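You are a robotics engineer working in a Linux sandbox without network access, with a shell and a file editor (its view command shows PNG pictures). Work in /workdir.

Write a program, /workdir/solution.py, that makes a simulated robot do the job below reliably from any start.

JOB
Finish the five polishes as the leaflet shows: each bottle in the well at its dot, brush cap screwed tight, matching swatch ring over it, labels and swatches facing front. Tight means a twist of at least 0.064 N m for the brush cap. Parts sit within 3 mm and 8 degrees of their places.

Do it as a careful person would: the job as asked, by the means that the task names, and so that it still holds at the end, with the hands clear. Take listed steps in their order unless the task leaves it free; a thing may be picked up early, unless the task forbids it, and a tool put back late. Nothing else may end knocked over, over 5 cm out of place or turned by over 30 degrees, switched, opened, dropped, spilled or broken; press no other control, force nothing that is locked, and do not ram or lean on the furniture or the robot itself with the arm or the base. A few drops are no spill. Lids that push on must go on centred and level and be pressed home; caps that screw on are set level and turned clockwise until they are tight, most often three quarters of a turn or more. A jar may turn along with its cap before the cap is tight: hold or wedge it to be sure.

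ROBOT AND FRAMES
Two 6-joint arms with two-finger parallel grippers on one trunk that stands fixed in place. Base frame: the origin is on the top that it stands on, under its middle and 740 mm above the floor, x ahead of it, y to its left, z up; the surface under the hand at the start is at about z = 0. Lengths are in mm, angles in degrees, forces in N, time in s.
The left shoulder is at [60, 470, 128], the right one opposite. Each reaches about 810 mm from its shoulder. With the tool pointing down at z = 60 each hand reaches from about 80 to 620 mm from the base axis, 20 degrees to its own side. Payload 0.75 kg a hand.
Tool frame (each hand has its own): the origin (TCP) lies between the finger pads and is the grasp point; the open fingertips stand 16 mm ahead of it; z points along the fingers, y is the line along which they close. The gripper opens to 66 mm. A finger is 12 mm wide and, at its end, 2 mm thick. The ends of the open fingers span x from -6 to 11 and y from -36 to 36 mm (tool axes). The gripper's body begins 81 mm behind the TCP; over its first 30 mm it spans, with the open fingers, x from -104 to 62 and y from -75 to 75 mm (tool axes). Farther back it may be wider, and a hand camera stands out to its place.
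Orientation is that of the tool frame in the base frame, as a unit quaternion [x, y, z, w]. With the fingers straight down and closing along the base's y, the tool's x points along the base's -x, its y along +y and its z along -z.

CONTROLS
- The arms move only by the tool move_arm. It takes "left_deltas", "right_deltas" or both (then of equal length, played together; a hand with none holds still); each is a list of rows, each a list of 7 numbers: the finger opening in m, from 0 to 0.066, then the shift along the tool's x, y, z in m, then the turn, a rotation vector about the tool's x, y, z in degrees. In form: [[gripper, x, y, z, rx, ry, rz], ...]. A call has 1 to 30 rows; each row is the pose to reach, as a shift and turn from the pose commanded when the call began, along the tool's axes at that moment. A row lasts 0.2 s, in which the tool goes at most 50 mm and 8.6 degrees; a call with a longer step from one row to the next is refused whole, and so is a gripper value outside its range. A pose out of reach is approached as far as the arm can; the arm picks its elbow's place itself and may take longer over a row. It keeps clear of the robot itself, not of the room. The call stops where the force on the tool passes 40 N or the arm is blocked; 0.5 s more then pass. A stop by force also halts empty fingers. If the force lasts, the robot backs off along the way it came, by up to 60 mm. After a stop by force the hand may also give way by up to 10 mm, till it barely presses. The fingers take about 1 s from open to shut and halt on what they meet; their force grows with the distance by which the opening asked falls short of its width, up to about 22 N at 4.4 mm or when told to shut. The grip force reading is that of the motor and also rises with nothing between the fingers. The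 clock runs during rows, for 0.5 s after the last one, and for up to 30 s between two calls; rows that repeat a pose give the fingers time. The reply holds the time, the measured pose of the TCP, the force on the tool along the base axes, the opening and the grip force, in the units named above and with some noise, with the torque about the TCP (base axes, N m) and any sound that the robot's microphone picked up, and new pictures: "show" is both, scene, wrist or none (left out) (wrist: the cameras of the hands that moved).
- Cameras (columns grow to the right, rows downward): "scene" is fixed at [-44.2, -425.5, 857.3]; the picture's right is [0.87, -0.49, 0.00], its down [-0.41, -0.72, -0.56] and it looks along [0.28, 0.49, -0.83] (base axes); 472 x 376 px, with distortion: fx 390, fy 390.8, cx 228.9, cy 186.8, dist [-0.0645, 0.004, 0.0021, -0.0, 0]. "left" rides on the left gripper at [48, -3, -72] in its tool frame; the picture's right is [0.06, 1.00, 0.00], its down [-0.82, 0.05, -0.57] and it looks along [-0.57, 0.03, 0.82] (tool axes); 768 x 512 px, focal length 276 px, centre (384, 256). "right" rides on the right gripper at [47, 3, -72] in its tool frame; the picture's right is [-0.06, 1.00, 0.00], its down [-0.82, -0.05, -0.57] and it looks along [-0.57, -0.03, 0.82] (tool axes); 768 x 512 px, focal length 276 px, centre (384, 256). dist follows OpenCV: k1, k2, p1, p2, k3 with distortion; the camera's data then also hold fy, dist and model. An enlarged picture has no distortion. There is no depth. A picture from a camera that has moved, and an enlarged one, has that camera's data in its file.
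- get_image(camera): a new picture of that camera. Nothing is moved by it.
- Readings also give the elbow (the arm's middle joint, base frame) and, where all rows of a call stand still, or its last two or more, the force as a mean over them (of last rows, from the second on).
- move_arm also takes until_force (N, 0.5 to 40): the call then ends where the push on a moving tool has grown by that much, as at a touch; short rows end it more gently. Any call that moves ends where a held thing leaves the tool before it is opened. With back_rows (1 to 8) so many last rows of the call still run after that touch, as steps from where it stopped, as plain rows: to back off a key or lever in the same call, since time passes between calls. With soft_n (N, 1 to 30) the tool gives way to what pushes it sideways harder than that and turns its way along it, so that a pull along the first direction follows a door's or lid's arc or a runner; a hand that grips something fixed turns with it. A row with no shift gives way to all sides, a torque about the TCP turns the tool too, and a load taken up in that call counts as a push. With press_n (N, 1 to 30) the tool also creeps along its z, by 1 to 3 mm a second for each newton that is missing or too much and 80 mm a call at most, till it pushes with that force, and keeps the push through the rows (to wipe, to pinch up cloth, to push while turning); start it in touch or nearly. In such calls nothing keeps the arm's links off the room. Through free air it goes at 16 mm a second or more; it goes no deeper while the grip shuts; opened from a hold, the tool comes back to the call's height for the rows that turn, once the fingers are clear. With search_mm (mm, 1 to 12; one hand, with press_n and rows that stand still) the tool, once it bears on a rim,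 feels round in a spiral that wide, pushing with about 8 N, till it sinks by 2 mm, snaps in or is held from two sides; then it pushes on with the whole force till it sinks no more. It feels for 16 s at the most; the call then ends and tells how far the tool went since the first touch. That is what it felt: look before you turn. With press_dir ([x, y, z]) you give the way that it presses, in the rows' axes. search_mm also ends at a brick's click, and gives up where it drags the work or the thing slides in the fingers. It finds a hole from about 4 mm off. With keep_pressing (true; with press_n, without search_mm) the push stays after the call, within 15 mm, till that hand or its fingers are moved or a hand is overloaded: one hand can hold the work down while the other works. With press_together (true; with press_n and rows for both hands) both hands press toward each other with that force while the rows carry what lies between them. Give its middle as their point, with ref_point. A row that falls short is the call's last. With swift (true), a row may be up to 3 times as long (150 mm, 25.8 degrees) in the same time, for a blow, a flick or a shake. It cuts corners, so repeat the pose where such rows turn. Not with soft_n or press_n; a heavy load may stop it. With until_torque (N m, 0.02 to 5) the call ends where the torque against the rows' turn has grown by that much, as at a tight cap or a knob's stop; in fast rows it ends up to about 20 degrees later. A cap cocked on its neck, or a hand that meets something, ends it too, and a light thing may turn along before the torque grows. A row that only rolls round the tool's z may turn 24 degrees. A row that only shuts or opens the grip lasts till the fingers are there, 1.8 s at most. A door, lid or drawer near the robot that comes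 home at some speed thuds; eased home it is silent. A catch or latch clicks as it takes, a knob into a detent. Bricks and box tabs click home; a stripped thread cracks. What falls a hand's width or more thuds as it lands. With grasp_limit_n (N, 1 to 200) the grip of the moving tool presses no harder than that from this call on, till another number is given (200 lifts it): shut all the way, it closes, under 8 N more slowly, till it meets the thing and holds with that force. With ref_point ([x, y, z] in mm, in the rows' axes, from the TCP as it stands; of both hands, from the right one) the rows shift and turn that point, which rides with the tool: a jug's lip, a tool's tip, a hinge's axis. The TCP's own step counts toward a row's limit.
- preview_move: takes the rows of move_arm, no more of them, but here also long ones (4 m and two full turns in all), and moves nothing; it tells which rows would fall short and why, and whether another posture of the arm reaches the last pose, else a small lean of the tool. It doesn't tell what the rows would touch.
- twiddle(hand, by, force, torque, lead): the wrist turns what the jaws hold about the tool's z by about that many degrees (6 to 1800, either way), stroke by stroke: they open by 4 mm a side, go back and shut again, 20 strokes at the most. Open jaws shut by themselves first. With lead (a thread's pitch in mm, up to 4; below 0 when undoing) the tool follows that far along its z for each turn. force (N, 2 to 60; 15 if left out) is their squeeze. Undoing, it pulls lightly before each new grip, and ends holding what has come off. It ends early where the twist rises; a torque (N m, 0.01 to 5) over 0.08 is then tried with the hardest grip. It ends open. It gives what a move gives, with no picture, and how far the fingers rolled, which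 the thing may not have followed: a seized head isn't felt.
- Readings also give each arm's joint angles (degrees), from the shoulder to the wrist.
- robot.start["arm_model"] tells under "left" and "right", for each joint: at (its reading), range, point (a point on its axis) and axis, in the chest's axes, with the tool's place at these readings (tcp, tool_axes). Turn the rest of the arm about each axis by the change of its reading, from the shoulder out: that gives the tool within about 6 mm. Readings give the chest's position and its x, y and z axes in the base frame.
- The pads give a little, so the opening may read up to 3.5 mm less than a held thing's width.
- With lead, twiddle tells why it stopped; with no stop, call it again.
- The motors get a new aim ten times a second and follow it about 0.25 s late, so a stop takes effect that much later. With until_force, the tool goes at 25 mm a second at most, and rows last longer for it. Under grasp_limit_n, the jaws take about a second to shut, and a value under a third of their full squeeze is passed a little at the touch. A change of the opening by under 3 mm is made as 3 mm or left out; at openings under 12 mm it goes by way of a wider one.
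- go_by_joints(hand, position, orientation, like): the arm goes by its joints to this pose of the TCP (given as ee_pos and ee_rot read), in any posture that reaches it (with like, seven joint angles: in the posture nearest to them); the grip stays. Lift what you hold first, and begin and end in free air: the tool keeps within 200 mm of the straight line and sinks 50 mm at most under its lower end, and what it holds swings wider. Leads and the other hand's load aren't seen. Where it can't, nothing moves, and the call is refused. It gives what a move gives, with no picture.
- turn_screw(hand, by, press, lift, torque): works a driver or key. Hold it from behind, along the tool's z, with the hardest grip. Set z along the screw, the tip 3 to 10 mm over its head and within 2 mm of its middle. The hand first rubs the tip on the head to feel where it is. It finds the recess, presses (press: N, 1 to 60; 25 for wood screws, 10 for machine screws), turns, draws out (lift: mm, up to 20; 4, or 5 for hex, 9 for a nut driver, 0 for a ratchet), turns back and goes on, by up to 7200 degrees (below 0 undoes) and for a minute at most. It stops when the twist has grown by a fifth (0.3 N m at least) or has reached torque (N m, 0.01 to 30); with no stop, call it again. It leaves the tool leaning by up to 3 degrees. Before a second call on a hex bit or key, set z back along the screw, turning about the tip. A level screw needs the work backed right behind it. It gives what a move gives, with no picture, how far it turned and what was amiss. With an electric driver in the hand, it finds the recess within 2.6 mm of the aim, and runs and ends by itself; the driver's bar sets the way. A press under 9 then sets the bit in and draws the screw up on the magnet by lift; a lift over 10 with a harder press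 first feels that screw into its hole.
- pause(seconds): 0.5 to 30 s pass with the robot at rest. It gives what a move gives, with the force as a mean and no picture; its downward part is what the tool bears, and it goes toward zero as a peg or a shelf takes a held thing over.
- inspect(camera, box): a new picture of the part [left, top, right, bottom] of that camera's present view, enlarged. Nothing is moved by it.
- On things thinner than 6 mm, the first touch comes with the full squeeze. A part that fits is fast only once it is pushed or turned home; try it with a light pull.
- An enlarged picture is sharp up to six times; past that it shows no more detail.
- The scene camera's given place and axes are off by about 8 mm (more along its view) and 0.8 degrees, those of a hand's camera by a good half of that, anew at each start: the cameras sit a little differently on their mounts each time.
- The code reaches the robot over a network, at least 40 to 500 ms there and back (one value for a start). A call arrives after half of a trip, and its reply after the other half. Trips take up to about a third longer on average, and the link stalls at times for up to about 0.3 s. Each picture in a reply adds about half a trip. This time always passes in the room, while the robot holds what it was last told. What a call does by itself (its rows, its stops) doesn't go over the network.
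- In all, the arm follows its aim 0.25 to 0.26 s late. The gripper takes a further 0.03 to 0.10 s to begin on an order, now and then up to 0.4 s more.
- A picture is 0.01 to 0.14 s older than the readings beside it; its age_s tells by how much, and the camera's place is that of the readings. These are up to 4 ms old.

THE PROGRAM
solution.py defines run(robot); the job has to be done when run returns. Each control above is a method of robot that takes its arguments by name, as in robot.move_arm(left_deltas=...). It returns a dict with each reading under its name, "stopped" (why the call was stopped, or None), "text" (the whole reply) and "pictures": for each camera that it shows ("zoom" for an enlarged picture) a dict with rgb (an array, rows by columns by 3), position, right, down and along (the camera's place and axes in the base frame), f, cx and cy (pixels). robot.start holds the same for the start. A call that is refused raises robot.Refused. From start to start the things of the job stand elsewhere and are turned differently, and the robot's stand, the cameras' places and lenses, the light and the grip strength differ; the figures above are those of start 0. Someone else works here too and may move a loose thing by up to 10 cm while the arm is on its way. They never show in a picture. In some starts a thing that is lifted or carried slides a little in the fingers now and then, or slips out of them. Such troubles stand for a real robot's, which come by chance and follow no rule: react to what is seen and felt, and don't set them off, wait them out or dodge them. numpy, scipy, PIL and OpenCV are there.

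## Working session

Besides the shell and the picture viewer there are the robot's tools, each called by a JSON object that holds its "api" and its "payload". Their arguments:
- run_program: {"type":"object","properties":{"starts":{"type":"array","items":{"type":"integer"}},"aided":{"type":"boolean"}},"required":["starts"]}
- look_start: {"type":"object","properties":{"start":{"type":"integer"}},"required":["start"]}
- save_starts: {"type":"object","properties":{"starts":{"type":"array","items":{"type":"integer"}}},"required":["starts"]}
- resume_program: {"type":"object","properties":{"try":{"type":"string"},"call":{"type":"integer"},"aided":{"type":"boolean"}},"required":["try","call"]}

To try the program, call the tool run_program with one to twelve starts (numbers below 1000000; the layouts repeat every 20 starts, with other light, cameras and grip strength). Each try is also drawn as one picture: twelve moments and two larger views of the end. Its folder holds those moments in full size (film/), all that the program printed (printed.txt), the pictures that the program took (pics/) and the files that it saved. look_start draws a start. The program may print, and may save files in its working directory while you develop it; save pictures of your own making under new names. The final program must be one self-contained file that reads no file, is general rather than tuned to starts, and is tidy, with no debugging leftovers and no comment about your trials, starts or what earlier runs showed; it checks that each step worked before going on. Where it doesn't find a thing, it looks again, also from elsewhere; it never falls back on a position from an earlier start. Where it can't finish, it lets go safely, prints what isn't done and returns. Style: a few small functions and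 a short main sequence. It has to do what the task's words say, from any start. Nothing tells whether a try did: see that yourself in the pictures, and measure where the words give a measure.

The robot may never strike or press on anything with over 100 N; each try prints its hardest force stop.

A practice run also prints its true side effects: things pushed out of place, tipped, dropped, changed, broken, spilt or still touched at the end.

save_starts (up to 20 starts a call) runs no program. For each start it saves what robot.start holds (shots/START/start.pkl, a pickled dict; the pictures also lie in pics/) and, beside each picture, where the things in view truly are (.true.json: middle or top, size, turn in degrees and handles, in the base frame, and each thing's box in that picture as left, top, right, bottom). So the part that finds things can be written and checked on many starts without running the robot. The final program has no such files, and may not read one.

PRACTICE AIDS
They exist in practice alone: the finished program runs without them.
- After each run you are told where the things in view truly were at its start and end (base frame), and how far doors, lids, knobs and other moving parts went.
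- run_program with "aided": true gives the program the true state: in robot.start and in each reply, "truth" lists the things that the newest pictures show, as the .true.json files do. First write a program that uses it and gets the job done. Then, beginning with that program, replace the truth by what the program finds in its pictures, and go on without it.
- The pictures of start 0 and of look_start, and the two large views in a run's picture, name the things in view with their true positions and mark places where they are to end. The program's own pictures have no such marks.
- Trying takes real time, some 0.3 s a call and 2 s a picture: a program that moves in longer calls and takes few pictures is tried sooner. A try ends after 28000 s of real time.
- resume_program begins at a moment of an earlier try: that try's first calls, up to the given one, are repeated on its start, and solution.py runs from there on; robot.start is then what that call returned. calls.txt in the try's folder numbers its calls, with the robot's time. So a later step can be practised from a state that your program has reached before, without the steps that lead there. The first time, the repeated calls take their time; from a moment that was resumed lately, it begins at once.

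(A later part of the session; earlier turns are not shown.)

{"api": "run_program", "payload": {"starts": [105,112,104]}}

```text
start 105: the program ran to its end; ended at 644 s after 300 calls; force stops 0; side effects: none; picture: runs/010_start105/film.png
truly, at the start (base frame, mm): house color rack middle [300.0, 39.0, 11.0], turned -83.0 degrees; house polish bottle middle [271.0, 439.0, 30.0], turned -81.0 degrees; house polish bottle middle [272.0, 371.0, 30.0], turned -95.0 degrees; house polish bottle middle [278.0, 303.0, 30.0], turned -84.0 degrees; house polish bottle middle [343.0, 409.0, 30.0], turned -92.0 degrees; house polish bottle middle [342.0, 350.0, 30.0], turned 108.0 degrees; swatch ring middle [261.0, -168.0, 19.0], turned -90.0 degrees; swatch ring middle [261.0, -214.0, 19.0], turned -90.0 degrees; swatch ring middle [261.0, -260.0, 19.0], turned -90.0 degrees; swatch ring middle [261.0, -306.0, 19.0], turned -90.0 degrees; swatch ring middle [261.0, -352.0, 19.0], turned -90.0 degrees; brush cap middle [330.0, -168.0, 41.0], turned -90.0 degrees; brush cap middle [330.0, -214.0, 41.0], turned -90.0 degrees; brush cap middle [330.0, -260.0, 41.0], turned -90.0 degrees; brush cap middle [330.0, -306.0, 41.0], turned -90.0 degrees; brush cap middle [330.0, -352.0, 41.0], turned -90.0 degrees
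truly, at the end (base frame, mm): house color rack middle [300.0, 39.0, 11.0], turned -83.0 degrees; house polish bottle middle [307.0, 40.0, 33.0], turned -83.0 degrees; house polish bottle middle [291.0, 347.0, 30.0], turned -101.0 degrees; house polish bottle middle [293.0, 155.0, 33.0], turned -83.0 degrees; house polish bottle middle [299.0, 98.0, 33.0], turned -83.0 degrees; house polish bottle middle [313.0, -17.0, 33.0], turned -84.0 degrees; swatch ring middle [261.0, -168.0, 19.0], turned -90.0 degrees; swatch ring middle [291.0, 156.0, 58.0], turned -87.0 degrees; swatch ring middle [261.0, -260.0, 19.0], turned -90.0 degrees; swatch ring middle [306.0, 40.0, 58.0], turned -81.0 degrees; swatch ring middle [261.0, -352.0, 19.0], turned -90.0 degrees; brush cap middle [293.0, 155.0, 50.0], turned 51.0 degrees; brush cap middle [307.0, 40.0, 54.0], turned 97.0 degrees; brush cap middle [210.0, 25.0, 9.0], turned -8.0 degrees; brush cap middle [330.0, -306.0, 41.0], turned -90.0 degrees; brush cap middle [330.0, -352.0, 41.0], turned -90.0 degrees
Traceback (most recent call last):
  File "solution.py", line 1004, in run
    try: _run(Counted(robot))
         ~~~~^^^^^^^^^^^^^^^^
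  File "solution.py", line 967, in run
    screw(bench, cap, bottle)
    ~~~~~^^^^^^^^^^^^^^^^^^^^
  File "solution.py", line 923, in screw
    axis = frame(cap.pose[:3, 3], (0, 0, yaw_of(bottle.pose)))
                 ~~~~~~~~^^^^^^^
TypeError: 'NoneType' object is not subscriptable

start 112: the program ran to its end; ended at 900 s after 350 calls; force stops 1, the hardest at 42 N; side effects: none; picture: runs/010_start112/film.png
truly, at the start (base frame, mm): house color rack middle [328.0, -14.0, 11.0], turned -82.0 degrees; house polish bottle middle [340.0, 394.0, 30.0], turned -91.0 degrees; house polish bottle middle [329.0, 327.0, 30.0], turned -105.0 degrees; house polish bottle middle [324.0, 259.0, 30.0], turned -94.0 degrees; house polish bottle middle [406.0, 352.0, 30.0], turned -102.0 degrees; house polish bottle middle [396.0, 282.0, 30.0], turned -88.0 degrees; swatch ring middle [311.0, -218.0, 19.0], turned -90.0 degrees; swatch ring middle [311.0, -264.0, 19.0], turned -90.0 degrees; swatch ring middle [311.0, -310.0, 19.0], turned -90.0 degrees; swatch ring middle [311.0, -356.0, 19.0], turned -90.0 degrees; swatch ring middle [311.0, -402.0, 19.0], turned -90.0 degrees; brush cap middle [352.0, -229.0, 15.0], turned 87.0 degrees; brush cap middle [380.0, -264.0, 41.0], turned -90.0 degrees; brush cap middle [380.0, -310.0, 41.0], turned -90.0 degrees; brush cap middle [380.0, -356.0, 41.0], turned -90.0 degrees; brush cap middle [380.0, -402.0, 41.0], turned -90.0 degrees
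truly, at the end (base frame, mm): house color rack middle [328.0, -12.0, 11.0], turned -82.0 degrees; house polish bottle middle [335.0, -11.0, 33.0], turned -82.0 degrees; house polish bottle middle [351.0, -127.0, 33.0], turned -82.0 degrees; house polish bottle middle [318.0, 103.0, 33.0], turned -83.0 degrees; house polish bottle middle [327.0, 46.0, 33.0], turned -82.0 degrees; house polish bottle middle [343.0, -69.0, 33.0], turned -81.0 degrees; swatch ring middle [312.0, -214.0, 19.0], turned -90.0 degrees; swatch ring middle [317.0, 103.0, 58.0], turned -80.0 degrees; swatch ring middle [350.0, -128.0, 58.0], turned -83.0 degrees; swatch ring middle [269.0, -28.0, 15.0], turned -128.0 degrees; swatch ring middle [311.0, -398.0, 19.0], turned -90.0 degrees; brush cap middle [351.0, -226.0, 15.0], turned 175.0 degrees; brush cap middle [318.0, 103.0, 54.0], turned -98.0 degrees; brush cap middle [335.0, -11.0, 54.0], turned 2.0 degrees; brush cap middle [351.0, -127.0, 52.0], turned -33.0 degrees; brush cap middle [380.0, -399.0, 41.0], turned -90.0 degrees

start 104: the program ran to its end; ended at 934 s after 376 calls; force stops 0; side effects: none; picture: runs/010_start104/film.png
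truly, at the start (base frame, mm): house color rack middle [226.0, 19.0, 11.0], turned 87.0 degrees; house polish bottle middle [219.0, 402.0, 30.0], turned -91.0 degrees; house polish bottle middle [212.0, 316.0, 30.0], turned -74.0 degrees; house polish bottle middle [203.0, 267.0, 30.0], turned -94.0 degrees; house polish bottle middle [285.0, 361.0, 30.0], turned -102.0 degrees; house polish bottle middle [276.0, 257.0, 30.0], turned 17.0 degrees; swatch ring middle [218.0, -215.0, 19.0], turned -92.0 degrees; swatch ring middle [217.0, -261.0, 19.0], turned -92.0 degrees; swatch ring middle [215.0, -307.0, 19.0], turned -92.0 degrees; swatch ring middle [213.0, -353.0, 19.0], turned -92.0 degrees; swatch ring middle [212.0, -399.0, 19.0], turned -92.0 degrees; brush cap middle [287.0, -217.0, 41.0], turned -92.0 degrees; brush cap middle [286.0, -263.0, 41.0], turned -92.0 degrees; brush cap middle [284.0, -309.0, 41.0], turned -92.0 degrees; brush cap middle [256.0, -358.0, 15.0], turned -100.0 degrees; brush cap middle [281.0, -401.0, 41.0], turned -92.0 degrees
truly, at the end (base frame, mm): house color rack middle [226.0, 19.0, 11.0], turned 87.0 degrees; house polish bottle middle [220.0, 19.0, 33.0], turned 87.0 degrees; house polish bottle middle [226.0, 134.0, 33.0], turned 87.0 degrees; house polish bottle middle [214.0, -96.0, 33.0], turned 87.0 degrees; house polish bottle middle [216.0, -39.0, 33.0], turned 87.0 degrees; house polish bottle middle [223.0, 78.0, 33.0], turned 87.0 degrees; swatch ring middle [218.0, -215.0, 19.0], turned -92.0 degrees; swatch ring middle [217.0, -95.0, 58.0], turned 89.0 degrees; swatch ring middle [228.0, 134.0, 58.0], turned 87.0 degrees; swatch ring middle [221.0, 19.0, 58.0], turned 82.0 degrees; swatch ring middle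 [212.0, -399.0, 19.0], turned -92.0 degrees; brush cap middle [226.0, 134.0, 52.0], turned 139.0 degrees; brush cap middle [220.0, 19.0, 52.0], turned -14.0 degrees; brush cap middle [214.0, -96.0, 54.0], turned 100.0 degrees; brush cap middle [254.0, -357.0, 15.0], turned 173.0 degrees; brush cap middle [281.0, -401.0, 41.0], turned -92.0 degrees
```

```bash
cd /workdir; grep -v "settle" runs/010_start104/log.txt | cut -c1-330 | sed 's/np.float64//g' | head -150
```

```text
   6 c4 v1 rack 0.91
   9 c6 v2 rack 0.99
  13 c8 v3 rack 0.97
  16 c10 v4 rack 1.00
  16 c10 v4 calibrated right [ 0.06  0.12  0.04 -1.58  1.22 -0.82] [ 4.02 -0.26 -3.5 ] [-0.01  0.   -0.77  0.06  0.25 -0.  ] [224.01  14.64] 86.86
  26 c15 v6 rack 0.99
  29 c17 v7 rack 0.84
  34 c19 v8 rack 0.70
  37 c21 v9 rack 0.96
  39 c23 v10 rack 0.96
  39 c23 v10 calibrated left [-0.11  0.82 -0.03  2.72  1.09 -0.94] [-2.77  3.88  3.55] [-3.25 -5.53  9.96 -0.67  0.9  -0.55] [227.18  22.46] 87.42
  42 c25 v11   red bottle (array([201., 263.,  10.]), -3, 0, False)
  42 c25 v11   yellow bottle (array([282., 355.,  11.]), -102, 0, True)
  42 c25 v11   teal bottle (array([217., 398.,   8.]), -1, 1, False)
  42 c25 v11   purple bottle (array([273., 253.,   8.]), 17, 0, False)
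  42 c25 v11   pink bottle (array([210., 312.,  11.]), 16, 1, False)
  46 c27 v12 PLAN red bottle True 13.29 left lean 10.00 [ -59.82    7.18  122.12    4.67   57.55 -149.62] [-73.83  57.52  42.47  -5.    69.08  20.25]
  50 c29 v13 pick red bottle 0.70 [ 0.63  1.47 -2.53 -0.14 -0.13  0.35]
  57 c35 v13 gap 29.20 [-0.34  0.06  1.34 -0.01 -0.25 -0.14]
  67 c39 v14 in hand red bottle 0.72 [-0.18 -0.48 -0.26 -0.73 -0.67 -0.88]
  67 c39 v14 rack 0.28 [ 0.92 -0.93 -0.26  0.08 -0.16 -0.  ]
  72 c43 v14 lowered [-0.27  0.16  0.79] [ 0.17 -0.34  0.12] [-2.0, 7.1, 7.4]
  77 c47 v15 placed red bottle 0.79 [ 0.58  0.25 -0.51  0.8  -1.27  0.07]
  77 c47 v15 PLAN yellow bottle True 8.85 left lean 0.00 [-26.14   2.08 126.55  -1.73  49.11 -14.4 ] [-73.27  51.3   53.62  -1.63  73.59 109.84]
  82 c49 v16 pick yellow bottle 0.79 [-2.11 -0.05 -4.19 -0.61 -0.13 -0.25]
  90 c56 v16 gap 29.20 [0.13 0.29 0.54 0.25 0.17 0.29]
  99 c60 v17 in hand yellow bottle 0.85 [ 0.16  0.59 -2.3  -0.93 -0.3   0.21]
  99 c60 v17 rack 0.78 [-0.08 -1.23 -0.91 -0.12  0.13 -0.03]
 108 c68 v17 lowered [-0.78 -0.2   0.67] [-0.07  0.1  -0.4 ] [1.2, -7.2, 13.5]
 112 c72 v18 placed yellow bottle 0.84 [-0.27  0.2  -0.41 -0.32 -0.16 -0.29]
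 121 c75 v19 PLAN teal bottle True 8.97 left lean 0.00 [-23.06 -13.07 140.47  -1.77  50.93 -22.13] [-70.98  40.5   72.8   -1.55  65.17 111.96]
 122 c77 v20 pick teal bottle 0.83 [-0.17  0.18 -2.29 -0.5  -0.16  0.05]
 130 c84 v20 gap 29.20 [ 0.35 -0.4   0.21  0.11  0.09  0.13]
 140 c88 v21 in hand teal bottle 0.84 [ 0.22  1.09 -1.71 -0.66 -0.48  0.07]
 140 c88 v21 rack 0.77 [-0.21 -1.07 -0.6  -0.12  0.18 -0.04]
 149 c96 v21 lowered [-0.4   0.83  0.39] [ 0.42 -0.07  0.09] [0.2, -2.6, 9.3]
 154 c100 v22 placed teal bottle 0.80 [ 0.53 -0.59 -0.39 -0.32 -0.5  -0.31]
 166 c105 v24 PLAN purple bottle True 7.17 left lean 0.00 [ -44.3    11.59  116.98   -1.81   49.4  -151.29] [-68.09  31.39  87.99  -1.47  59.03 114.69]
 167 c107 v25 pick purple bottle 0.75 [-0.66  0.03 -0.15 -0.22  0.08  0.46]
 177 c115 v25 gap 29.20 [-0.28  0.06  0.17  0.04 -0.18 -0.04]
 190 c119 v26 in hand purple bottle 0.84 [-0.2   0.64 -1.29 -0.63  0.49  0.04]
 190 c119 v26 rack 0.72 [-0.41 -0.42 -0.24 -0.22  0.21 -0.09]
 198 c127 v26 lowered [0.01 0.51 0.36] [ 0.08 -0.34  0.33] [0.3, -0.4, 10.2]
 203 c131 v27 placed purple bottle 0.75 [ 1.09 -0.9  -0.02  0.04 -0.71 -0.67]
 203 c131 v27 PLAN pink bottle True 8.66 left lean 0.00 [-46.39  -3.08 132.51  -1.9   48.98  26.05] [ -63.76   22.86  101.17   -1.38   54.3  -151.11]
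 208 c133 v28 pick pink bottle 0.78 [-1.59  1.69 -1.61 -0.08  0.04 -1.28]
 214 c137 v28 gap 29.20 [ 0.12 -0.78  1.67 -0.08  0.06 -0.27]
 223 c141 v29 in hand pink bottle 0.81 [ 0.52 -0.14 -0.35 -0.45  0.69 -0.13]
 223 c141 v29 rack 0.30 [-0.73  0.54  0.42  0.08  0.13 -0.11]
 227 c144 v29 lowered [ 0.5  -0.11  1.4 ] [-0.2  -0.15  0.08] [-0.5, 2.3, 6.4]
 232 c148 v30 placed pink bottle 0.85 [-0.69 -0.94  0.29  0.66  0.88 -0.84]
 248 c161 v36   gold cap (array([ 283., -221.,   37.]), 0, 0, False)
 248 c161 v36   gold cap (array([ 276., -405.,   37.]), 0, 0, False)
 248 c161 v36   gold cap (array([ 281., -267.,   37.]), 0, 0, False)
 248 c161 v36   gold cap (array([ 280., -313.,   37.]), 0, 0, False)
 248 c161 v36   gold cap None
 248 c161 v36   red ring (array([ 214., -264.,    5.]), -92, 0, False)
 248 c161 v36   yellow ring (array([ 209., -402.,    5.]), -92, 0, False)
 248 c161 v36   teal ring (array([ 211., -356.,    5.]), -91, 0, False)
 248 c161 v36   purple ring (array([ 216., -218.,    6.]), -95, 0, False)
 248 c161 v36   pink ring (array([ 212., -310.,    5.]), -93, 0, False)
 248 c161 v36 PLAN gold cap True 11.57 right lean 25.00 [ 36.43   7.35 120.35  32.65  39.59 -74.76] [ 72.71  54.06  45.06   8.35  56.39 -14.67]
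 254 c163 v37 pick gold cap 0.89 [ 1.24 -0.63 -0.28 -0.05  0.41 -0.69]
 262 c170 v37 gap 17.00 [-0.92  0.72  0.39 -0.23 -0.34 -0.37]
 268 c173 v38 in hand gold cap 0.81 [-0.03 -0.87  0.15 -0.48  0.28  0.03]
 268 c173 v38 bottle 0.95 [ 0.49 -1.05  0.06  0.14 -0.23  1.95]
 278 c181 v38 lowered [0.19 4.24 8.72] [ 0.23 -1.14 -0.3 ] [2.2, 4.6, 11.5]
 283 c186 v40 placed gold cap 0.83 [ 0.05  6.3   7.62 -1.69 -0.2  -0.27]
 291 c189 v41 cap 0.51 [-0.45  1.11 -1.33 -0.18  0.06 -0.04]
 291 c189 v41 bottle 0.37 [ 1.16  0.31 -0.53 -0.07 -0.01  0.77]
 291 c189 v41 cap on bottle [  6.51  -1.23  45.88  -1.23   1.36 -91.07]
 388 c196 v41 twiddle None t: 388.2
left_ee_pos: [213.5, 132.2, 76.7]
left_ee_rot: [0.999, 0.047, 0.006, 0.019]
left_force: [1.1, -1.4, -1.0]
left_mean force: [1.56, -2.65, 0.41]
left_torque: [-0.19, 0.03, 0.01]
left_finger_gap: 65.8
left_grip_force: 0.0
left_joint angles: [65.5, 7.6, 0.0, 110.5, 0.2, 59.6, -109.2]
left_elbow [  1.19 -10.94   2.12  -1.53   0.42 126.56] 65.80
 416 c197 v41 twiddle the arm has no room for the strokes t: 415.6
left_ee_pos: [214.0, 134.2, 77.6]
left_ee_rot: [0.859, -0.511, 0.016, 0.001]
left_force: [2.0, -3.4, 1.4]
left_torque: [0.1, 0.13, 0.04]
left_finger_gap: 16.8
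left_grip_force: 12.9
left_joint angles: [65.9, 7.6, 0.0, 110.3, -1.1, 60.4, -175.1]
left_elbow: [100.1, 379.8, 418.0]
right_ee_pos: [   2.16   -9.13    1.02    0.6    -3.26 -166.54] 16.80
 420 c201 v42 cap 0.28 [-1.88 -5.74 -0.46  0.01  0.03  0.56]
 420 c201 v42 bottle 0.41 [-2.74 -0.33 -6.62 -0.06 -0.01 -2.8 ]
 420 c201 v42 cap on bottle [  3.55   1.14  53.    -1.13   1.13 -86.9 ]
 420 c201 v42 PLAN pink ring False 3.49 right lean 0.00 [ 45.36   1.57 132.58   1.71  44.58  49.53] [81.08 42.6  73.83  1.29 62.2  82.09]
 432 c205 v43 pick pink ring 0.80 [-0.03  0.48  0.36 -0.21  0.02  1.46]
 442 c214 v43 gap 26.00 [-0.38  0.98 -0.18 -0.05  0.03 -0.47]
 448 c217 v44 in hand pink ring 0.70 [ 0.07 -0.34 -0.63 -0.74 -0.39 -0.82]
 456 c225 v44 lowered [0.86 0.26 0.2 ] [-0.15 -0.33  0.13] [-1.3, -1.3, 12.0]
 461 c229 v45 placed pink ring 0.83 [-0.35  0.32  1.14 -1.79  0.2   0.62]
 461 c229 v45 PLAN pink ring True 18.69 left lean 0.00 [-80.    42.16  75.18  -3.55  61.77 -79.98] [-64.6   21.18  99.13  -1.44  58.04 118.15]
 470 c232 v46 pick pink ring 0.66 [ 1.13 -0.93  0.99 -0.51  0.04 -1.13]
 482 c244 v46 gap 26.00 [ 0.53 -0.68 -1.27  0.06 -0.   -0.09]
 492 c248 v47 in hand pink ring 0.65 [-0.06  0.24 -1.87  0.55  0.33 -0.37]
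 492 c248 v47 cap 0.22 [ 3.16 -1.9   1.43 -0.09  0.23  0.5 ]
 503 c256 v47 lowered [-1.23 -1.1   1.46] [-0.24 -0.06  0.06] [-1.2, 0.0, 14.0]
 507 c260 v48 placed pink ring 0.51 [-1.13  2.43  1.39 -1.12  1.7  -0.74]
 507 c260 v48 PLAN gold cap True 7.56 right lean 15.00 [ 50.05   3.75 121.68 -14.98  44.51  61.77] [ 77.66  43.34  62.66 -14.72  70.6   86.91]
 518 c264 v49 pick gold cap 0.97 [ 0.51 -0.53 -0.92 -0.11  0.47 -1.23]
 526 c271 v49 gap 16.80 [ 0.05  0.44 -0.82  0.17  0.06  0.42]
 531 c274 v50 in hand gold cap 0.93 [ 0.35 -0.04 -0.54  0.14  0.3  -0.14]
 531 c274 v50 bottle 0.91 [-0.04 -0.65  0.13  0.3   0.06  0.52]
 536 c276 v50 lowered [0.17 2.8  9.44] [-0.84 -0.69 -0.28] [0.5, 5.0, 18.2]
 542 c281 v52 placed gold cap 0.83 [-1.73  0.67  7.25 -0.29 -0.87 -0.03]
 549 c284 v53 cap 0.51 [ 1.12  0.85 -1.45  0.25  0.64  0.2 ]
 549 c284 v53 bottle 0.33 [ 1.81  1.82  3.08  0.09 -0.   -3.01]
 549 c284 v53 cap on bottle [ -0.18  -2.06  41.86  -0.09   0.07 -86.82]
 624 c287 v53 twiddle None t: 623.5
left_ee_pos: [214.7, 13.3, 63.6]
left_ee_rot: [0.93, -0.368, -0.001, 0.009]
left_force: [1.7, -5.9, 2.4]
left_mean force: [1.01, -2.92, 2.58]
left_torque: [0.29, 0.01, -0.01]
left_finger_gap: 65.8
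left_grip_force: 0.0
left_joint angles: [71.0, 28.7, 0.0, 80.6, 0.7, 69.9, -152.5]
left_elbow: [ -2.63  -1.96  13.72   0.78   1.36 160.33] 65.80
 659 c288 v53 twiddle the arm has no room for the strokes t: 659.2
left_ee_pos: [213.9, 15.5, 65.5]
left_ee_rot: [0.909, -0.416, -0.007, 0.006]
left_force: [-1.1, 5.8, 0.2]
left_torque: [-0.24, -0.19, -0.03]
left_finger_gap: 17.2
left_grip_force: 13.9
left_joint angles: [70.8, 28.7, 0.0, 80.3, 1.1, 71.0, -158.8]
left_elbow: [123.8, 285.0, 363.0]
right_ee_p [ -0.3   -1.58  11.8    2.07   1.24 166.3 ] 17.20
 664 c292 v54 cap 0.48 [ 3.84 -1.6  -1.01  0.   -0.11  0.34]
 664 c292 v54 bottle 0.33 [-3.57 -0.49  0.81  0.01 -0.07  0.96]
 664 c292 v54 cap on bottle [  2.65  -2.55  44.61  -0.88  -0.2  -90.65]
 664 c292 v54 PLAN teal ring True 19.75 right lean 0.00 [ 36.18  -4.43 138.4    1.55  44.74  38.49] [  72.3    45.89   59.16    1.31   73.55 -103.61]
 676 c296 v55 pick teal ring 0.75 [-0.36  0.29 -0.28 -0.36  0.09 -1.55]
 682 c301 v55 gap 26.00 [ 0.83 -0.18  0.6   0.04  0.22 -0.02]
 691 c305 v56 in hand teal ring 0.70 [0.04 1.24 0.2  0.12 0.01 0.59]
 691 c305 v56 cap 0.36 [-2.37  0.95 -4.03  0.01  0.75  0.66]
 702 c313 v56 lowered [0.18 1.77 0.53] [0.61 0.14 0.11] [2.9, 6.4, 14.5]
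 706 c317 v57 placed teal ring 0.60 [-0.95 -0.17  1.08 -1.11 -0.11 -6.24]
 706 c317 v57 PLAN gold cap True 7.56 right lean 15.00 [  30.24   11.81  112.15    9.36   67.72 -152.95] [  60.38   28.26   87.39   17.03   69.52 -121.82]
 711 c319 v58 pick gold cap 0.93 [ 1.05  0.14 -0.86  0.24  0.17 -0.57]
 719 c326 v58 gap 17.00 [ 0.29  0.44  1.94 -0.28 -0.   -0.15]
```

```bash
cd /workdir && ls && wc -l src/*.py && cat build.sh && cat src/a_shapes.py
```

```text
__pycache__
a5.py
build.sh
exp
m_arm.py
m_f0.py
m_f1.py
m_f2.py
m_rack.py
m_shape.py
m_shape2.py
m_shape3.py
mont.py
ofit.py
pics
rackviews.pkl
runs
shots
solution.py
src
start0
t1.py
t2.py
t3.py
t4.py
t_off.py
tab.py
truth.py
view
  193 src/a_shapes.py
  223 src/b_vision.py
  204 src/c_arm.py
  170 src/d_bench.py
  181 src/e_job.py
   35 src/z_dbg.py
 1006 total
#!/bin/bash
cd /workdir
if [ "$1" = final ]; then cat src/[a-e]_*.py | grep -v '#DBG' > solution.py; else cat src/[a-e]_*.py src/z_dbg.py > solution.py; fi
python3 -m py_compile solution.py
"""Finishes five nail polishes: bottles into the rack, brush caps screwed on, swatch rings over them.

Poses are 4 x 4 matrices in the base frame; lengths are in mm and angles in degrees.
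"""
import cv2
import numpy as np
from numpy.linalg import inv, norm
from scipy.optimize import least_squares
from scipy.spatial.transform import Rotation


# ---------------------------------------------------------------- geometry

def frame(at=(0, 0, 0), turn=(0, 0, 0)):
    pose = np.eye(4)
    pose[:3, :3] = cv2.Rodrigues(np.radians(np.array(turn, float)))[0]
    pose[:3, 3] = at
    return pose


def spin(angle):
    return frame(turn=(0, 0, angle))


def raised(pose, height):
    return frame((0, 0, height)) @ pose


def put(pose, points):
    return np.asarray(points, float) @ pose[:3, :3].T + pose[:3, 3]


def turn_of(pose):
    return Rotation.from_matrix(pose[:3, :3]).as_rotvec(degrees=True)


def offset(a, b):
    """Shift and turn that lead from pose a to pose b, in a's axes."""
    step = inv(a) @ b
    return np.r_[step[:3, 3], turn_of(step)]


def yaw_of(pose):
    return np.degrees(np.arctan2(pose[1, 0] - pose[0, 1], pose[0, 0] + pose[1, 1]))


def tilt_of(pose):
    return np.degrees(np.arccos(np.clip(pose[2, 2], -1, 1)))


def grid(*axes):
    return np.stack(np.meshgrid(*axes, indexing="ij"), -1).reshape(-1, len(axes)).astype(float)


def span(reach, step):
    return np.arange(-(reach // step), reach // step + 1) * step


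# ---------------------------------------------------------------- shapes
# Edges are rows of point and direction, in the thing's own frame. Its front is at -y.

def hoop(radius, z, count=24, at=(0, 0)):
    angle = np.arange(count) * 2 * np.pi / count
    x, y, zero = np.cos(angle), np.sin(angle), np.zeros(count)
    return np.c_[at[0] + radius * x, at[1] + radius * y, np.add(z, zero), -y, x, zero]


def line(a, b, count):
    a, step = np.array(a, float), np.subtract(b, a)
    return np.c_[a + np.linspace(.1, .9, count)[:, None] * step, np.tile(step / norm(step), (count, 1))]


def oblong(x, y, z, count, at=(0, 0)):
    corners = np.array([[-x, -y, z], [x, -y, z], [x, y, z], [-x, y, z]]) + [*at, 0]
    return np.vstack([line(corners[i - 1], corners[i], count[i % 2]) for i in range(4)])


def rounded_square(half, z):
    corner = hoop(5, z, 12, (half - 5, half - 5))[:4, :3]
    return np.vstack([put(spin(angle), corner) for angle in (0, 90, 180, 270)])


def outline(corners, eye, count):
    """Edges spread evenly along the silhouette of a convex body."""
    rays = corners - eye
    ahead = rays.mean(0) / norm(rays.mean(0))
    across = np.cross(ahead, (.3, .5, .8))
    flat = rays @ np.c_[across, np.cross(ahead, across)] / (rays @ ahead)[:, None]
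    hull = cv2.convexHull(flat.astype("f4") * 1000, returnPoints=False).ravel()
    hull = np.r_[hull, hull[0]]
    way = np.r_[0, np.cumsum(norm(np.diff(flat[hull], axis=0), axis=1))]
    index, share = np.divmod(np.interp((np.arange(count) + .5) * way[-1] / count, way, range(len(way))), 1)
    index = index.astype(int)
    steps = np.diff(corners[hull], axis=0)[index]
    return np.c_[corners[hull][index] + steps * share[:, None], steps / norm(steps, axis=1)[:, None]]


def near_side(edges, eye):
    return edges[((eye - edges[:, :3])[:, :2] * edges[:, :2]).sum(1) > 0]


def lying(height, roll=0):
    return frame((0, 0, height), (90, 0, 0)) @ spin(roll)


class Bottle:
    name, width, height, neck = "bottle", 30, 36, 47
    body = np.vstack([rounded_square(*ring) for ring in ((12.7, 0), (15, 1.8), (15, 34.6), (13.7, 36))])
    solids = body, hoop(6.5, (neck, height) * 6, 12)[:, :3]
    corners = np.vstack(solids)
    painted = hoop(11, height, 12)[:, :3]
    middle, yaws = (0, 0, 26), np.arange(0, 90, 10)
    pad, tips, turns, leans = (3, 0, 6), 18, np.arange(0, 360, 90), (0, 10, 20)
    label = grid((-8, -4, 0, 4, 8), [-15.2], (17, 20, 23, 26, 29, 31))

    @staticmethod
    def edges(eye):
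        return np.vstack([outline(Bottle.body, eye, 60), hoop(6.15, Bottle.neck), hoop(4.42, Bottle.neck),
                          near_side(hoop(6.15, Bottle.height), eye)])


class Cap:
    name, width, height, brush = "cap", 18, 34, 28
    body = np.vstack([hoop(*ring, 32)[:, :3] for ring in ((9, 0), (9, 31.6), (7.2, height))])
    solids = body, hoop(2.5, (-brush, 0) * 4, 8)[:, :3]
    corners = np.vstack(solids)
    painted = grid((-3, 3), (-3, 3), (12, 22, 32))
    middle, yaws = (0, 0, 22), [0]
    pad, tips, turns, leans = (3, 0, 6), 9, np.arange(0, 360, 15), (15, 25, 35, 45, 55)

    @staticmethod
    def edges(eye):
        top = [hoop(7.2, Cap.height, 32)] if eye[2] > Cap.height + 10 else []
        return np.vstack([outline(Cap.body, eye, 56), *top])


class Ring:
    name, width, height = "ring", 27, 9
    swatch = np.vstack([hoop(size, 0)[:, [0, 2, 1]] * (7.8, 1, 12.5) + (0, y, 11.8)
                        for y, size in ((-12.8, 1), (-15.9, 1), (-17.2, .42))])
    solids = np.vstack([hoop(13.5, 0), hoop(13.5, height)])[:, :3], swatch
    corners = np.vstack(solids)
    painted = grid((-3, 0, 3), [-14.8], (13, 17, 20))
    middle, yaws = (0, -15, 14), np.arange(0, 360, 10)
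    pad, tips, turns, leans = (4, 0, 12), 1.5, (75, 90, 105, 255, 270, 285), (0, 10, 20)

    @staticmethod
    def edges(eye):
        return np.vstack([hoop(13.5, Ring.height, 36), hoop(9.75, Ring.height, 36),
                          near_side(hoop(13.5, 0), eye), outline(Ring.swatch, eye, 28)])


class Rack:
    half, floor = np.array([150, 38.4, 21]), 8
    colours = ("red", "yellow", "teal", "purple", "pink")
    dots, wells = grid(span(116, 58), [-24.6], [21]), grid(span(116, 58), [6.4], [floor])
    top = np.vstack([hoop(8.7, 21, 24, dot[:2]) for dot in dots] + [oblong(*half, (8, 30))]
                    + [oblong(15.85, 15.85, 21, (6, 6), well[:2]) for well in wells])

    @staticmethod
    def edges(eye):
        return Rack.top


class Fingers:
    """The gripper, in the tool frame."""
    tip, open = 16, 66

    @staticmethod
    def corners(gap):
        """One finger's outline: up its inner edge, across its tip and down its ridge."""
        return np.array([[-10.4, 2.3, -14], [-.83, 0, 16], [9.08, 0, 15.9], [9.08, 1.38, 15.9],
                         [13.16, 9.84, -4.1]]) + (0, gap / 2, 0)

    @staticmethod
    def edges(eye):
        pairs = [Fingers.corners(Fingers.open) * (1, side, 1) for side in (1, -1)]
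        return np.vstack([line(c[i], c[i + 1], 14) for c in pairs for i in (0, 1, 3)])

    @staticmethod
    def bulk(gap):
        """Points on the outside of the fingers, the body and the cameras."""
        back = np.array([0, 6, 13, 20, 30, 45, 60])
        fingers = [np.c_[-.8 - .32 * back + x * (9.9 + .52 * back), side * (gap / 2 + y * (1.4 + .42 * back)), 16 - back]
                   for x in (0, .5, 1) for y in (0, 1) for side in (1, -1)]
        return np.vstack(fingers + [grid((40, 62), (-10, 10), (-62, -85)), grid((-28, 28), span(75, 25), (-81, -111)),
                                    grid((-60, -85, -110), span(32, 32), (-109, -153)), hoop(40, -190, 8)[:, :3]])

    @staticmethod
    def shadow(gap):
        """Points round all that one finger hides from the hand's camera."""
        root = np.array([[-34, 8, -88], [-34, 90, -88], [17, 20, -24], [12, 90, -34]]) + (0, gap / 2, 0)
        return np.vstack([Fingers.corners(gap), root])
```

```bash
cd /workdir && cat src/b_vision.py
```

```text
# ---------------------------------------------------------------- vision

# Hue, its tolerance, and least saturation.
PAINTS = {"red": (358, 11, .55), "yellow": (49, 10, .5), "teal": (178, 20, .35), "purple": (274, 20, .35),
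          "pink": (330, 16, .25), "gold": (33, 15, .42)}
STANDING = (3, 3, 3, .5, .5, 4)


class View:
    """A picture with the pose of its camera."""

    def __init__(self, picture, camera):
        self.rgb = picture["rgb"]
        self.image = cv2.GaussianBlur(self.rgb.astype("f4"), (0, 0), .7)
        self.camera, self.focal = camera, picture["f"]
        self.centre = np.array([picture["cx"], picture["cy"]], float)
        self.hsv = cv2.cvtColor(self.image / 255, cv2.COLOR_RGB2HSV)
        self.clear = np.zeros(self.image.shape[:2], "f4")
        self.clear[3:-3, 3:-3] = 1
        dx, dy = (cv2.Sobel(self.image, -1, *order) / 8 for order in ((1, 0), (0, 1)))
        slopes = np.dstack([(dx * dx - dy * dy).sum(2), 2 * (dx * dy).sum(2)])
        self.grain = cv2.GaussianBlur(slopes / ((dx * dx + dy * dy).sum(2)[..., None] + 20), (0, 0), 1)

    def pixels(self, points):
        seen = (points - self.camera[:3, 3]) @ self.camera[:3, :3]
        return seen[..., :2] / np.maximum(seen[..., 2:], 1) * self.focal + self.centre

    def at_height(self, pixel, z):
        ray = self.camera[:3, :3] @ np.r_[(pixel - self.centre) / self.focal, 1]
        return self.camera[:3, 3] + ray * (z - self.camera[2, 3]) / min(ray[2], -1e-3)

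    def scale(self, point):
        """Pixels per mm at that point."""
        return self.focal / max((point - self.camera[:3, 3]) @ self.camera[:3, 2], 1)

    def eye(self, pose):
        return put(inv(pose), self.camera[:3, 3])

    def hide(self, corners):
        hull = cv2.convexHull(np.clip(self.pixels(corners), -5000, 5000).astype("i4"))
        cv2.fillConvexPoly(self.clear, hull, 0)
        cv2.polylines(self.clear, [hull], True, 0, 5)

    def paint(self, colour):
        hue, saturation, value = cv2.split(self.hsv)
        if colour == "white":
            return ((saturation < .3) & (value > .35)).astype("f4")
        aim, tolerance, least = PAINTS[colour]
        return ((abs((hue - aim + 180) % 360 - 180) < tolerance) & (saturation > least) & (value > .08)).astype("f4")

    def trace(self, pose, edges):
        """Where the edges fall in the picture, and their normals there."""
        spots = self.pixels(put(pose, edges[:, :3]))
        along = self.pixels(put(pose, edges[:, :3] + .1 * edges[:, 3:])) - spots
        return spots, along[:, ::-1] * (1, -1) / (norm(along, axis=1)[:, None] + 1e-9)


def sample(image, spots):
    spots = np.clip(spots, -9, 9999).astype("f4")
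    found = cv2.remap(image, spots.reshape(-1, *spots.shape[-2:]), None, cv2.INTER_LINEAR)
    return found.reshape(spots.shape[:-1] + image.shape[2:])


def visible_edges(view, shape, pose, floor):
    edges = shape.edges(view.eye(pose))
    return edges[put(pose, edges[:, :3])[:, 2] > floor]


def match(view, shape, poses, shifts, paint=None, floor=-np.inf):
    """Of all these poses, each shifted in all these ways, the one whose edges and colour suit the picture best."""
    best, best_pose = -1, poses[0]
    for pose in poses:
        edges = visible_edges(view, shape, pose, floor)
        x, y = view.trace(pose, edges)[1].T
        spots = view.pixels(put(pose, edges[:, :3]) + shifts[:, None])
        clear = sample(view.clear, spots)
        scores = ((sample(view.grain, spots) * np.c_[x * x - y * y, 2 * x * y]).sum(2) * clear).sum(1)
        scores /= np.maximum(clear.sum(1), .6 * len(edges))
        if paint is not None:
            scores += .3 * sample(paint, view.pixels(put(pose, shape.painted) + shifts[:, None])).mean(1)
        if scores.max() > best:
            best, best_pose = scores.max(), frame(shifts[scores.argmax()]) @ pose
    return best_pose


def nearest_edges(view, spots, normals, reach):
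    """How far along each normal the picture has an edge, and whether it has one."""
    steps = span(reach + 1, .5)
    colours = sample(view.image, spots[:, None] + steps[:, None] * normals[:, None])
    slope = norm(colours[:, 2:] - colours[:, :-2], axis=2)
    before, here, after = slope[:, :-2], slope[:, 1:-1], slope[:, 2:]
    peaks = np.where((here >= before) & (here > after) & (here > 4), np.sqrt(here), 0)
    pick = np.arange(len(spots)), (peaks * np.exp(-(steps[2:-2] / reach) ** 2)).argmax(1)
    fine = (after - before)[pick] / np.maximum(2 * (2 * here - before - after)[pick], 1e-6)
    return steps[2:-2][pick[1]] + .5 * np.clip(fine, -.5, .5), peaks[pick] > 0


def refine(view, shape, pose, slack, floor=-np.inf, reaches=(4, 3, 2, 2, 1.5)):
    """Fits the pose to the picture's edges, within the slack (shift and turn in the thing's own axes).

    Gives the pose and the share of its edges that the picture bears out.
    """
    first, stiffness = pose, 1 / np.square(slack)
    for reach in reaches:
        edges = visible_edges(view, shape, pose, floor)
        spots, normals = view.trace(pose, edges)
        clear = sample(view.clear, spots) > .5
        misses, found = nearest_edges(view, spots, normals, reach)
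        into_camera = inv(view.camera) @ pose
        seen = put(into_camera, edges[:, :3])
        pull = np.c_[normals, -(normals * (spots - view.centre)).sum(1) / view.focal] * view.focal
        pull = pull / np.maximum(seen[:, 2:], 1) @ into_camera[:3, :3]
        slopes = np.c_[pull, np.radians(np.cross(edges[:, :3], pull))]
        step, gone = np.zeros(6), offset(first, pose)
        for _ in range(4):
            weighted = slopes.T * (clear * found / (1 + (2 * (misses - slopes @ step) / reach) ** 2) ** 2)
            step = np.linalg.solve(weighted @ slopes + np.diag(stiffness), weighted @ misses - stiffness * gone)
        pose = pose @ frame(step[:3], step[3:])
    borne_out = clear & found & (abs(misses - slopes @ step) < .8)
    return pose, borne_out.sum() / max(clear.sum(), .6 * len(edges))


def patches(view, paint, z, apart):
    """The middles of the patches of a paint, as points at height z; the broadest come first."""
    depth = cv2.distanceTransform((paint * view.clear).astype("u1"), cv2.DIST_L2, 3)
    depth = cv2.GaussianBlur(depth, (0, 0), 1)
    points = []
    for _ in range(25):
        _, deepest, _, pixel = cv2.minMaxLoc(depth)
        point = view.at_height(pixel, z)
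        if deepest < 1:
            break
        cv2.circle(depth, pixel, int(max(apart * view.scale(point), 1.5 * deepest + 3)), 0, -1)
        if deepest > view.scale(point) and norm((point - view.camera[:3, 3])[:2]) < 1.6 * (view.camera[2, 3] - z):
            points.append(point)
    return points


def painted_share(view, shape, pose, paint):
    spots = view.pixels(put(pose, shape.painted))
    clear = sample(view.clear, spots)
    return (sample(paint, spots) * clear).sum() / max(clear.sum(), len(spots) / 2)


def face_swatch(view, pose, paint):
    """The ring's pose turned so that its swatch covers most of the paint."""
    def covered(angle):
        hull = cv2.convexHull(view.pixels(put(pose @ spin(angle), Ring.swatch)).astype("f4"))[:, 0]
        inside = hull.mean(0) + np.array([.5, .7, .85])[:, None, None] * (hull - hull.mean(0))
        return ((sample(paint, inside) - .4) * sample(view.clear, inside)).mean()

    angles = span(40, 2)
    scores = np.array([covered(angle) for angle in angles])
    return pose @ spin(angles[scores >= scores.max() - .03].mean())


def track(view, shape, colour, poses, reach, slack=STANDING, floor=-np.inf):
    """The part's pose within reach of one of these, and how well it fits (0 to 1)."""
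    paint = view.paint(colour)
    step = max(2.5 / view.scale(poses[0][:3, 3]), reach / 14)
    pose = match(view, shape, poses, grid(span(reach, step), span(reach, step), [0]), paint, floor)
    pose, fit = refine(view, shape, pose, slack, floor)
    if shape is Ring:
        pose, fit = refine(view, shape, face_swatch(view, pose, paint), (*slack[:5], 1.5), floor, (2, 1.5))
    DBG.fit(view, shape, pose, fit, floor)  #DBG
    return pose, fit * min(1, painted_share(view, shape, pose, paint) / .6)


def spot(view, shape, colour, stance):
    """All parts of that shape and colour that the view shows in this stance, as (pose, fit), the best first."""
    middle = put(stance, shape.middle)
    yaws = shape.yaws if tilt_of(stance) < 1 else np.arange(0, 360, 10)
    found = []
    for point in patches(view, view.paint(colour), middle[2], .8 * shape.width)[:10]:
        poses = [frame(point, (0, 0, yaw)) @ frame(-middle) @ stance for yaw in yaws]
        found.append(track(view, shape, colour, poses, 8 if shape is Ring else 18))
    return sorted(found, key=lambda hit: -hit[1])


def spot_rack(view):
    """The rack's pose from its row of dots, and how well it fits. The view's camera may be well off."""
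    blobs = [patches(view, view.paint(colour), Rack.half[2], 10)[:6] for colour in Rack.colours]
    rows = []
    for i, j in [(i, j) for i in range(5) for j in range(i + 1, 5)]:
        for a, b in [(a, b) for a in blobs[i] for b in blobs[j] if 46 < norm(b - a) / (j - i) < 70]:
            expected = [a + (b - a) * (k - i) / (j - i) for k in range(5)]
            row = {k: p for k in range(5) for p in blobs[k] if norm(p - expected[k]) < 7}
            if len(row) >= 3 and not any(str(row) == str(other) for other in rows):
                rows.append(row)
    fits = [fit_dots(view, row) for row in sorted(rows, key=len, reverse=True)[:4]]
    return max(fits, key=lambda hit: hit[1], default=(None, 0))


def fit_dots(view, row):
    dots, points = Rack.dots[list(row)], np.array(list(row.values()))
    x, y, _ = points[-1] - points[0]
    turned = spin(np.degrees(np.arctan2(y, x)))
    guess = frame((points - put(turned, dots)).mean(0)) @ turned
    slack = np.array([30, 30, 12, 3, 3, 10])
    step = least_squares(lambda s: np.r_[(view.pixels(put(guess @ frame(s[:3], s[3:]), dots))
                                          - view.pixels(points)).ravel(), s / slack], np.zeros(6)).x
    return refine(view, Rack, guess @ frame(step[:3], step[3:]), slack, reaches=(6, 5, 4, 3, 2, 2, 1.5))


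def spot_fingers(views, mount):
    """The open fingers' pose in the frame that the mount is given in. They are what stays dark in all views."""
    brightest = np.max([view.rgb for view in views], axis=0)
    lens = {"f": views[0].focal, "cx": views[0].centre[0], "cy": views[0].centre[1]}
    dark = np.where(brightest.max(2, keepdims=True) < .55 * np.median(brightest[:200].max(2)), 0, [200] * 3)
    shifts = grid(span(14, 1), span(12, 1), span(18, 1.5))
    pose = match(View({"rgb": dark, **lens}, mount), Fingers, [np.eye(4)], shifts)
    return refine(View({"rgb": brightest, **lens}, mount), Fingers, pose, (5, 5, 5, .3, .3, .3))[0]


def label_share(view, pose):
    """How white the bottle's front is where the label belongs; None if the view doesn't show that face."""
    eye = view.eye(pose) - Bottle.label.mean(0)
    spots = view.pixels(put(pose, Bottle.label))
    if -eye[1] < .2 * norm(eye) or sample(view.clear, spots).mean() < .8:
        return None
    return sample(view.paint("white"), spots).mean()
```

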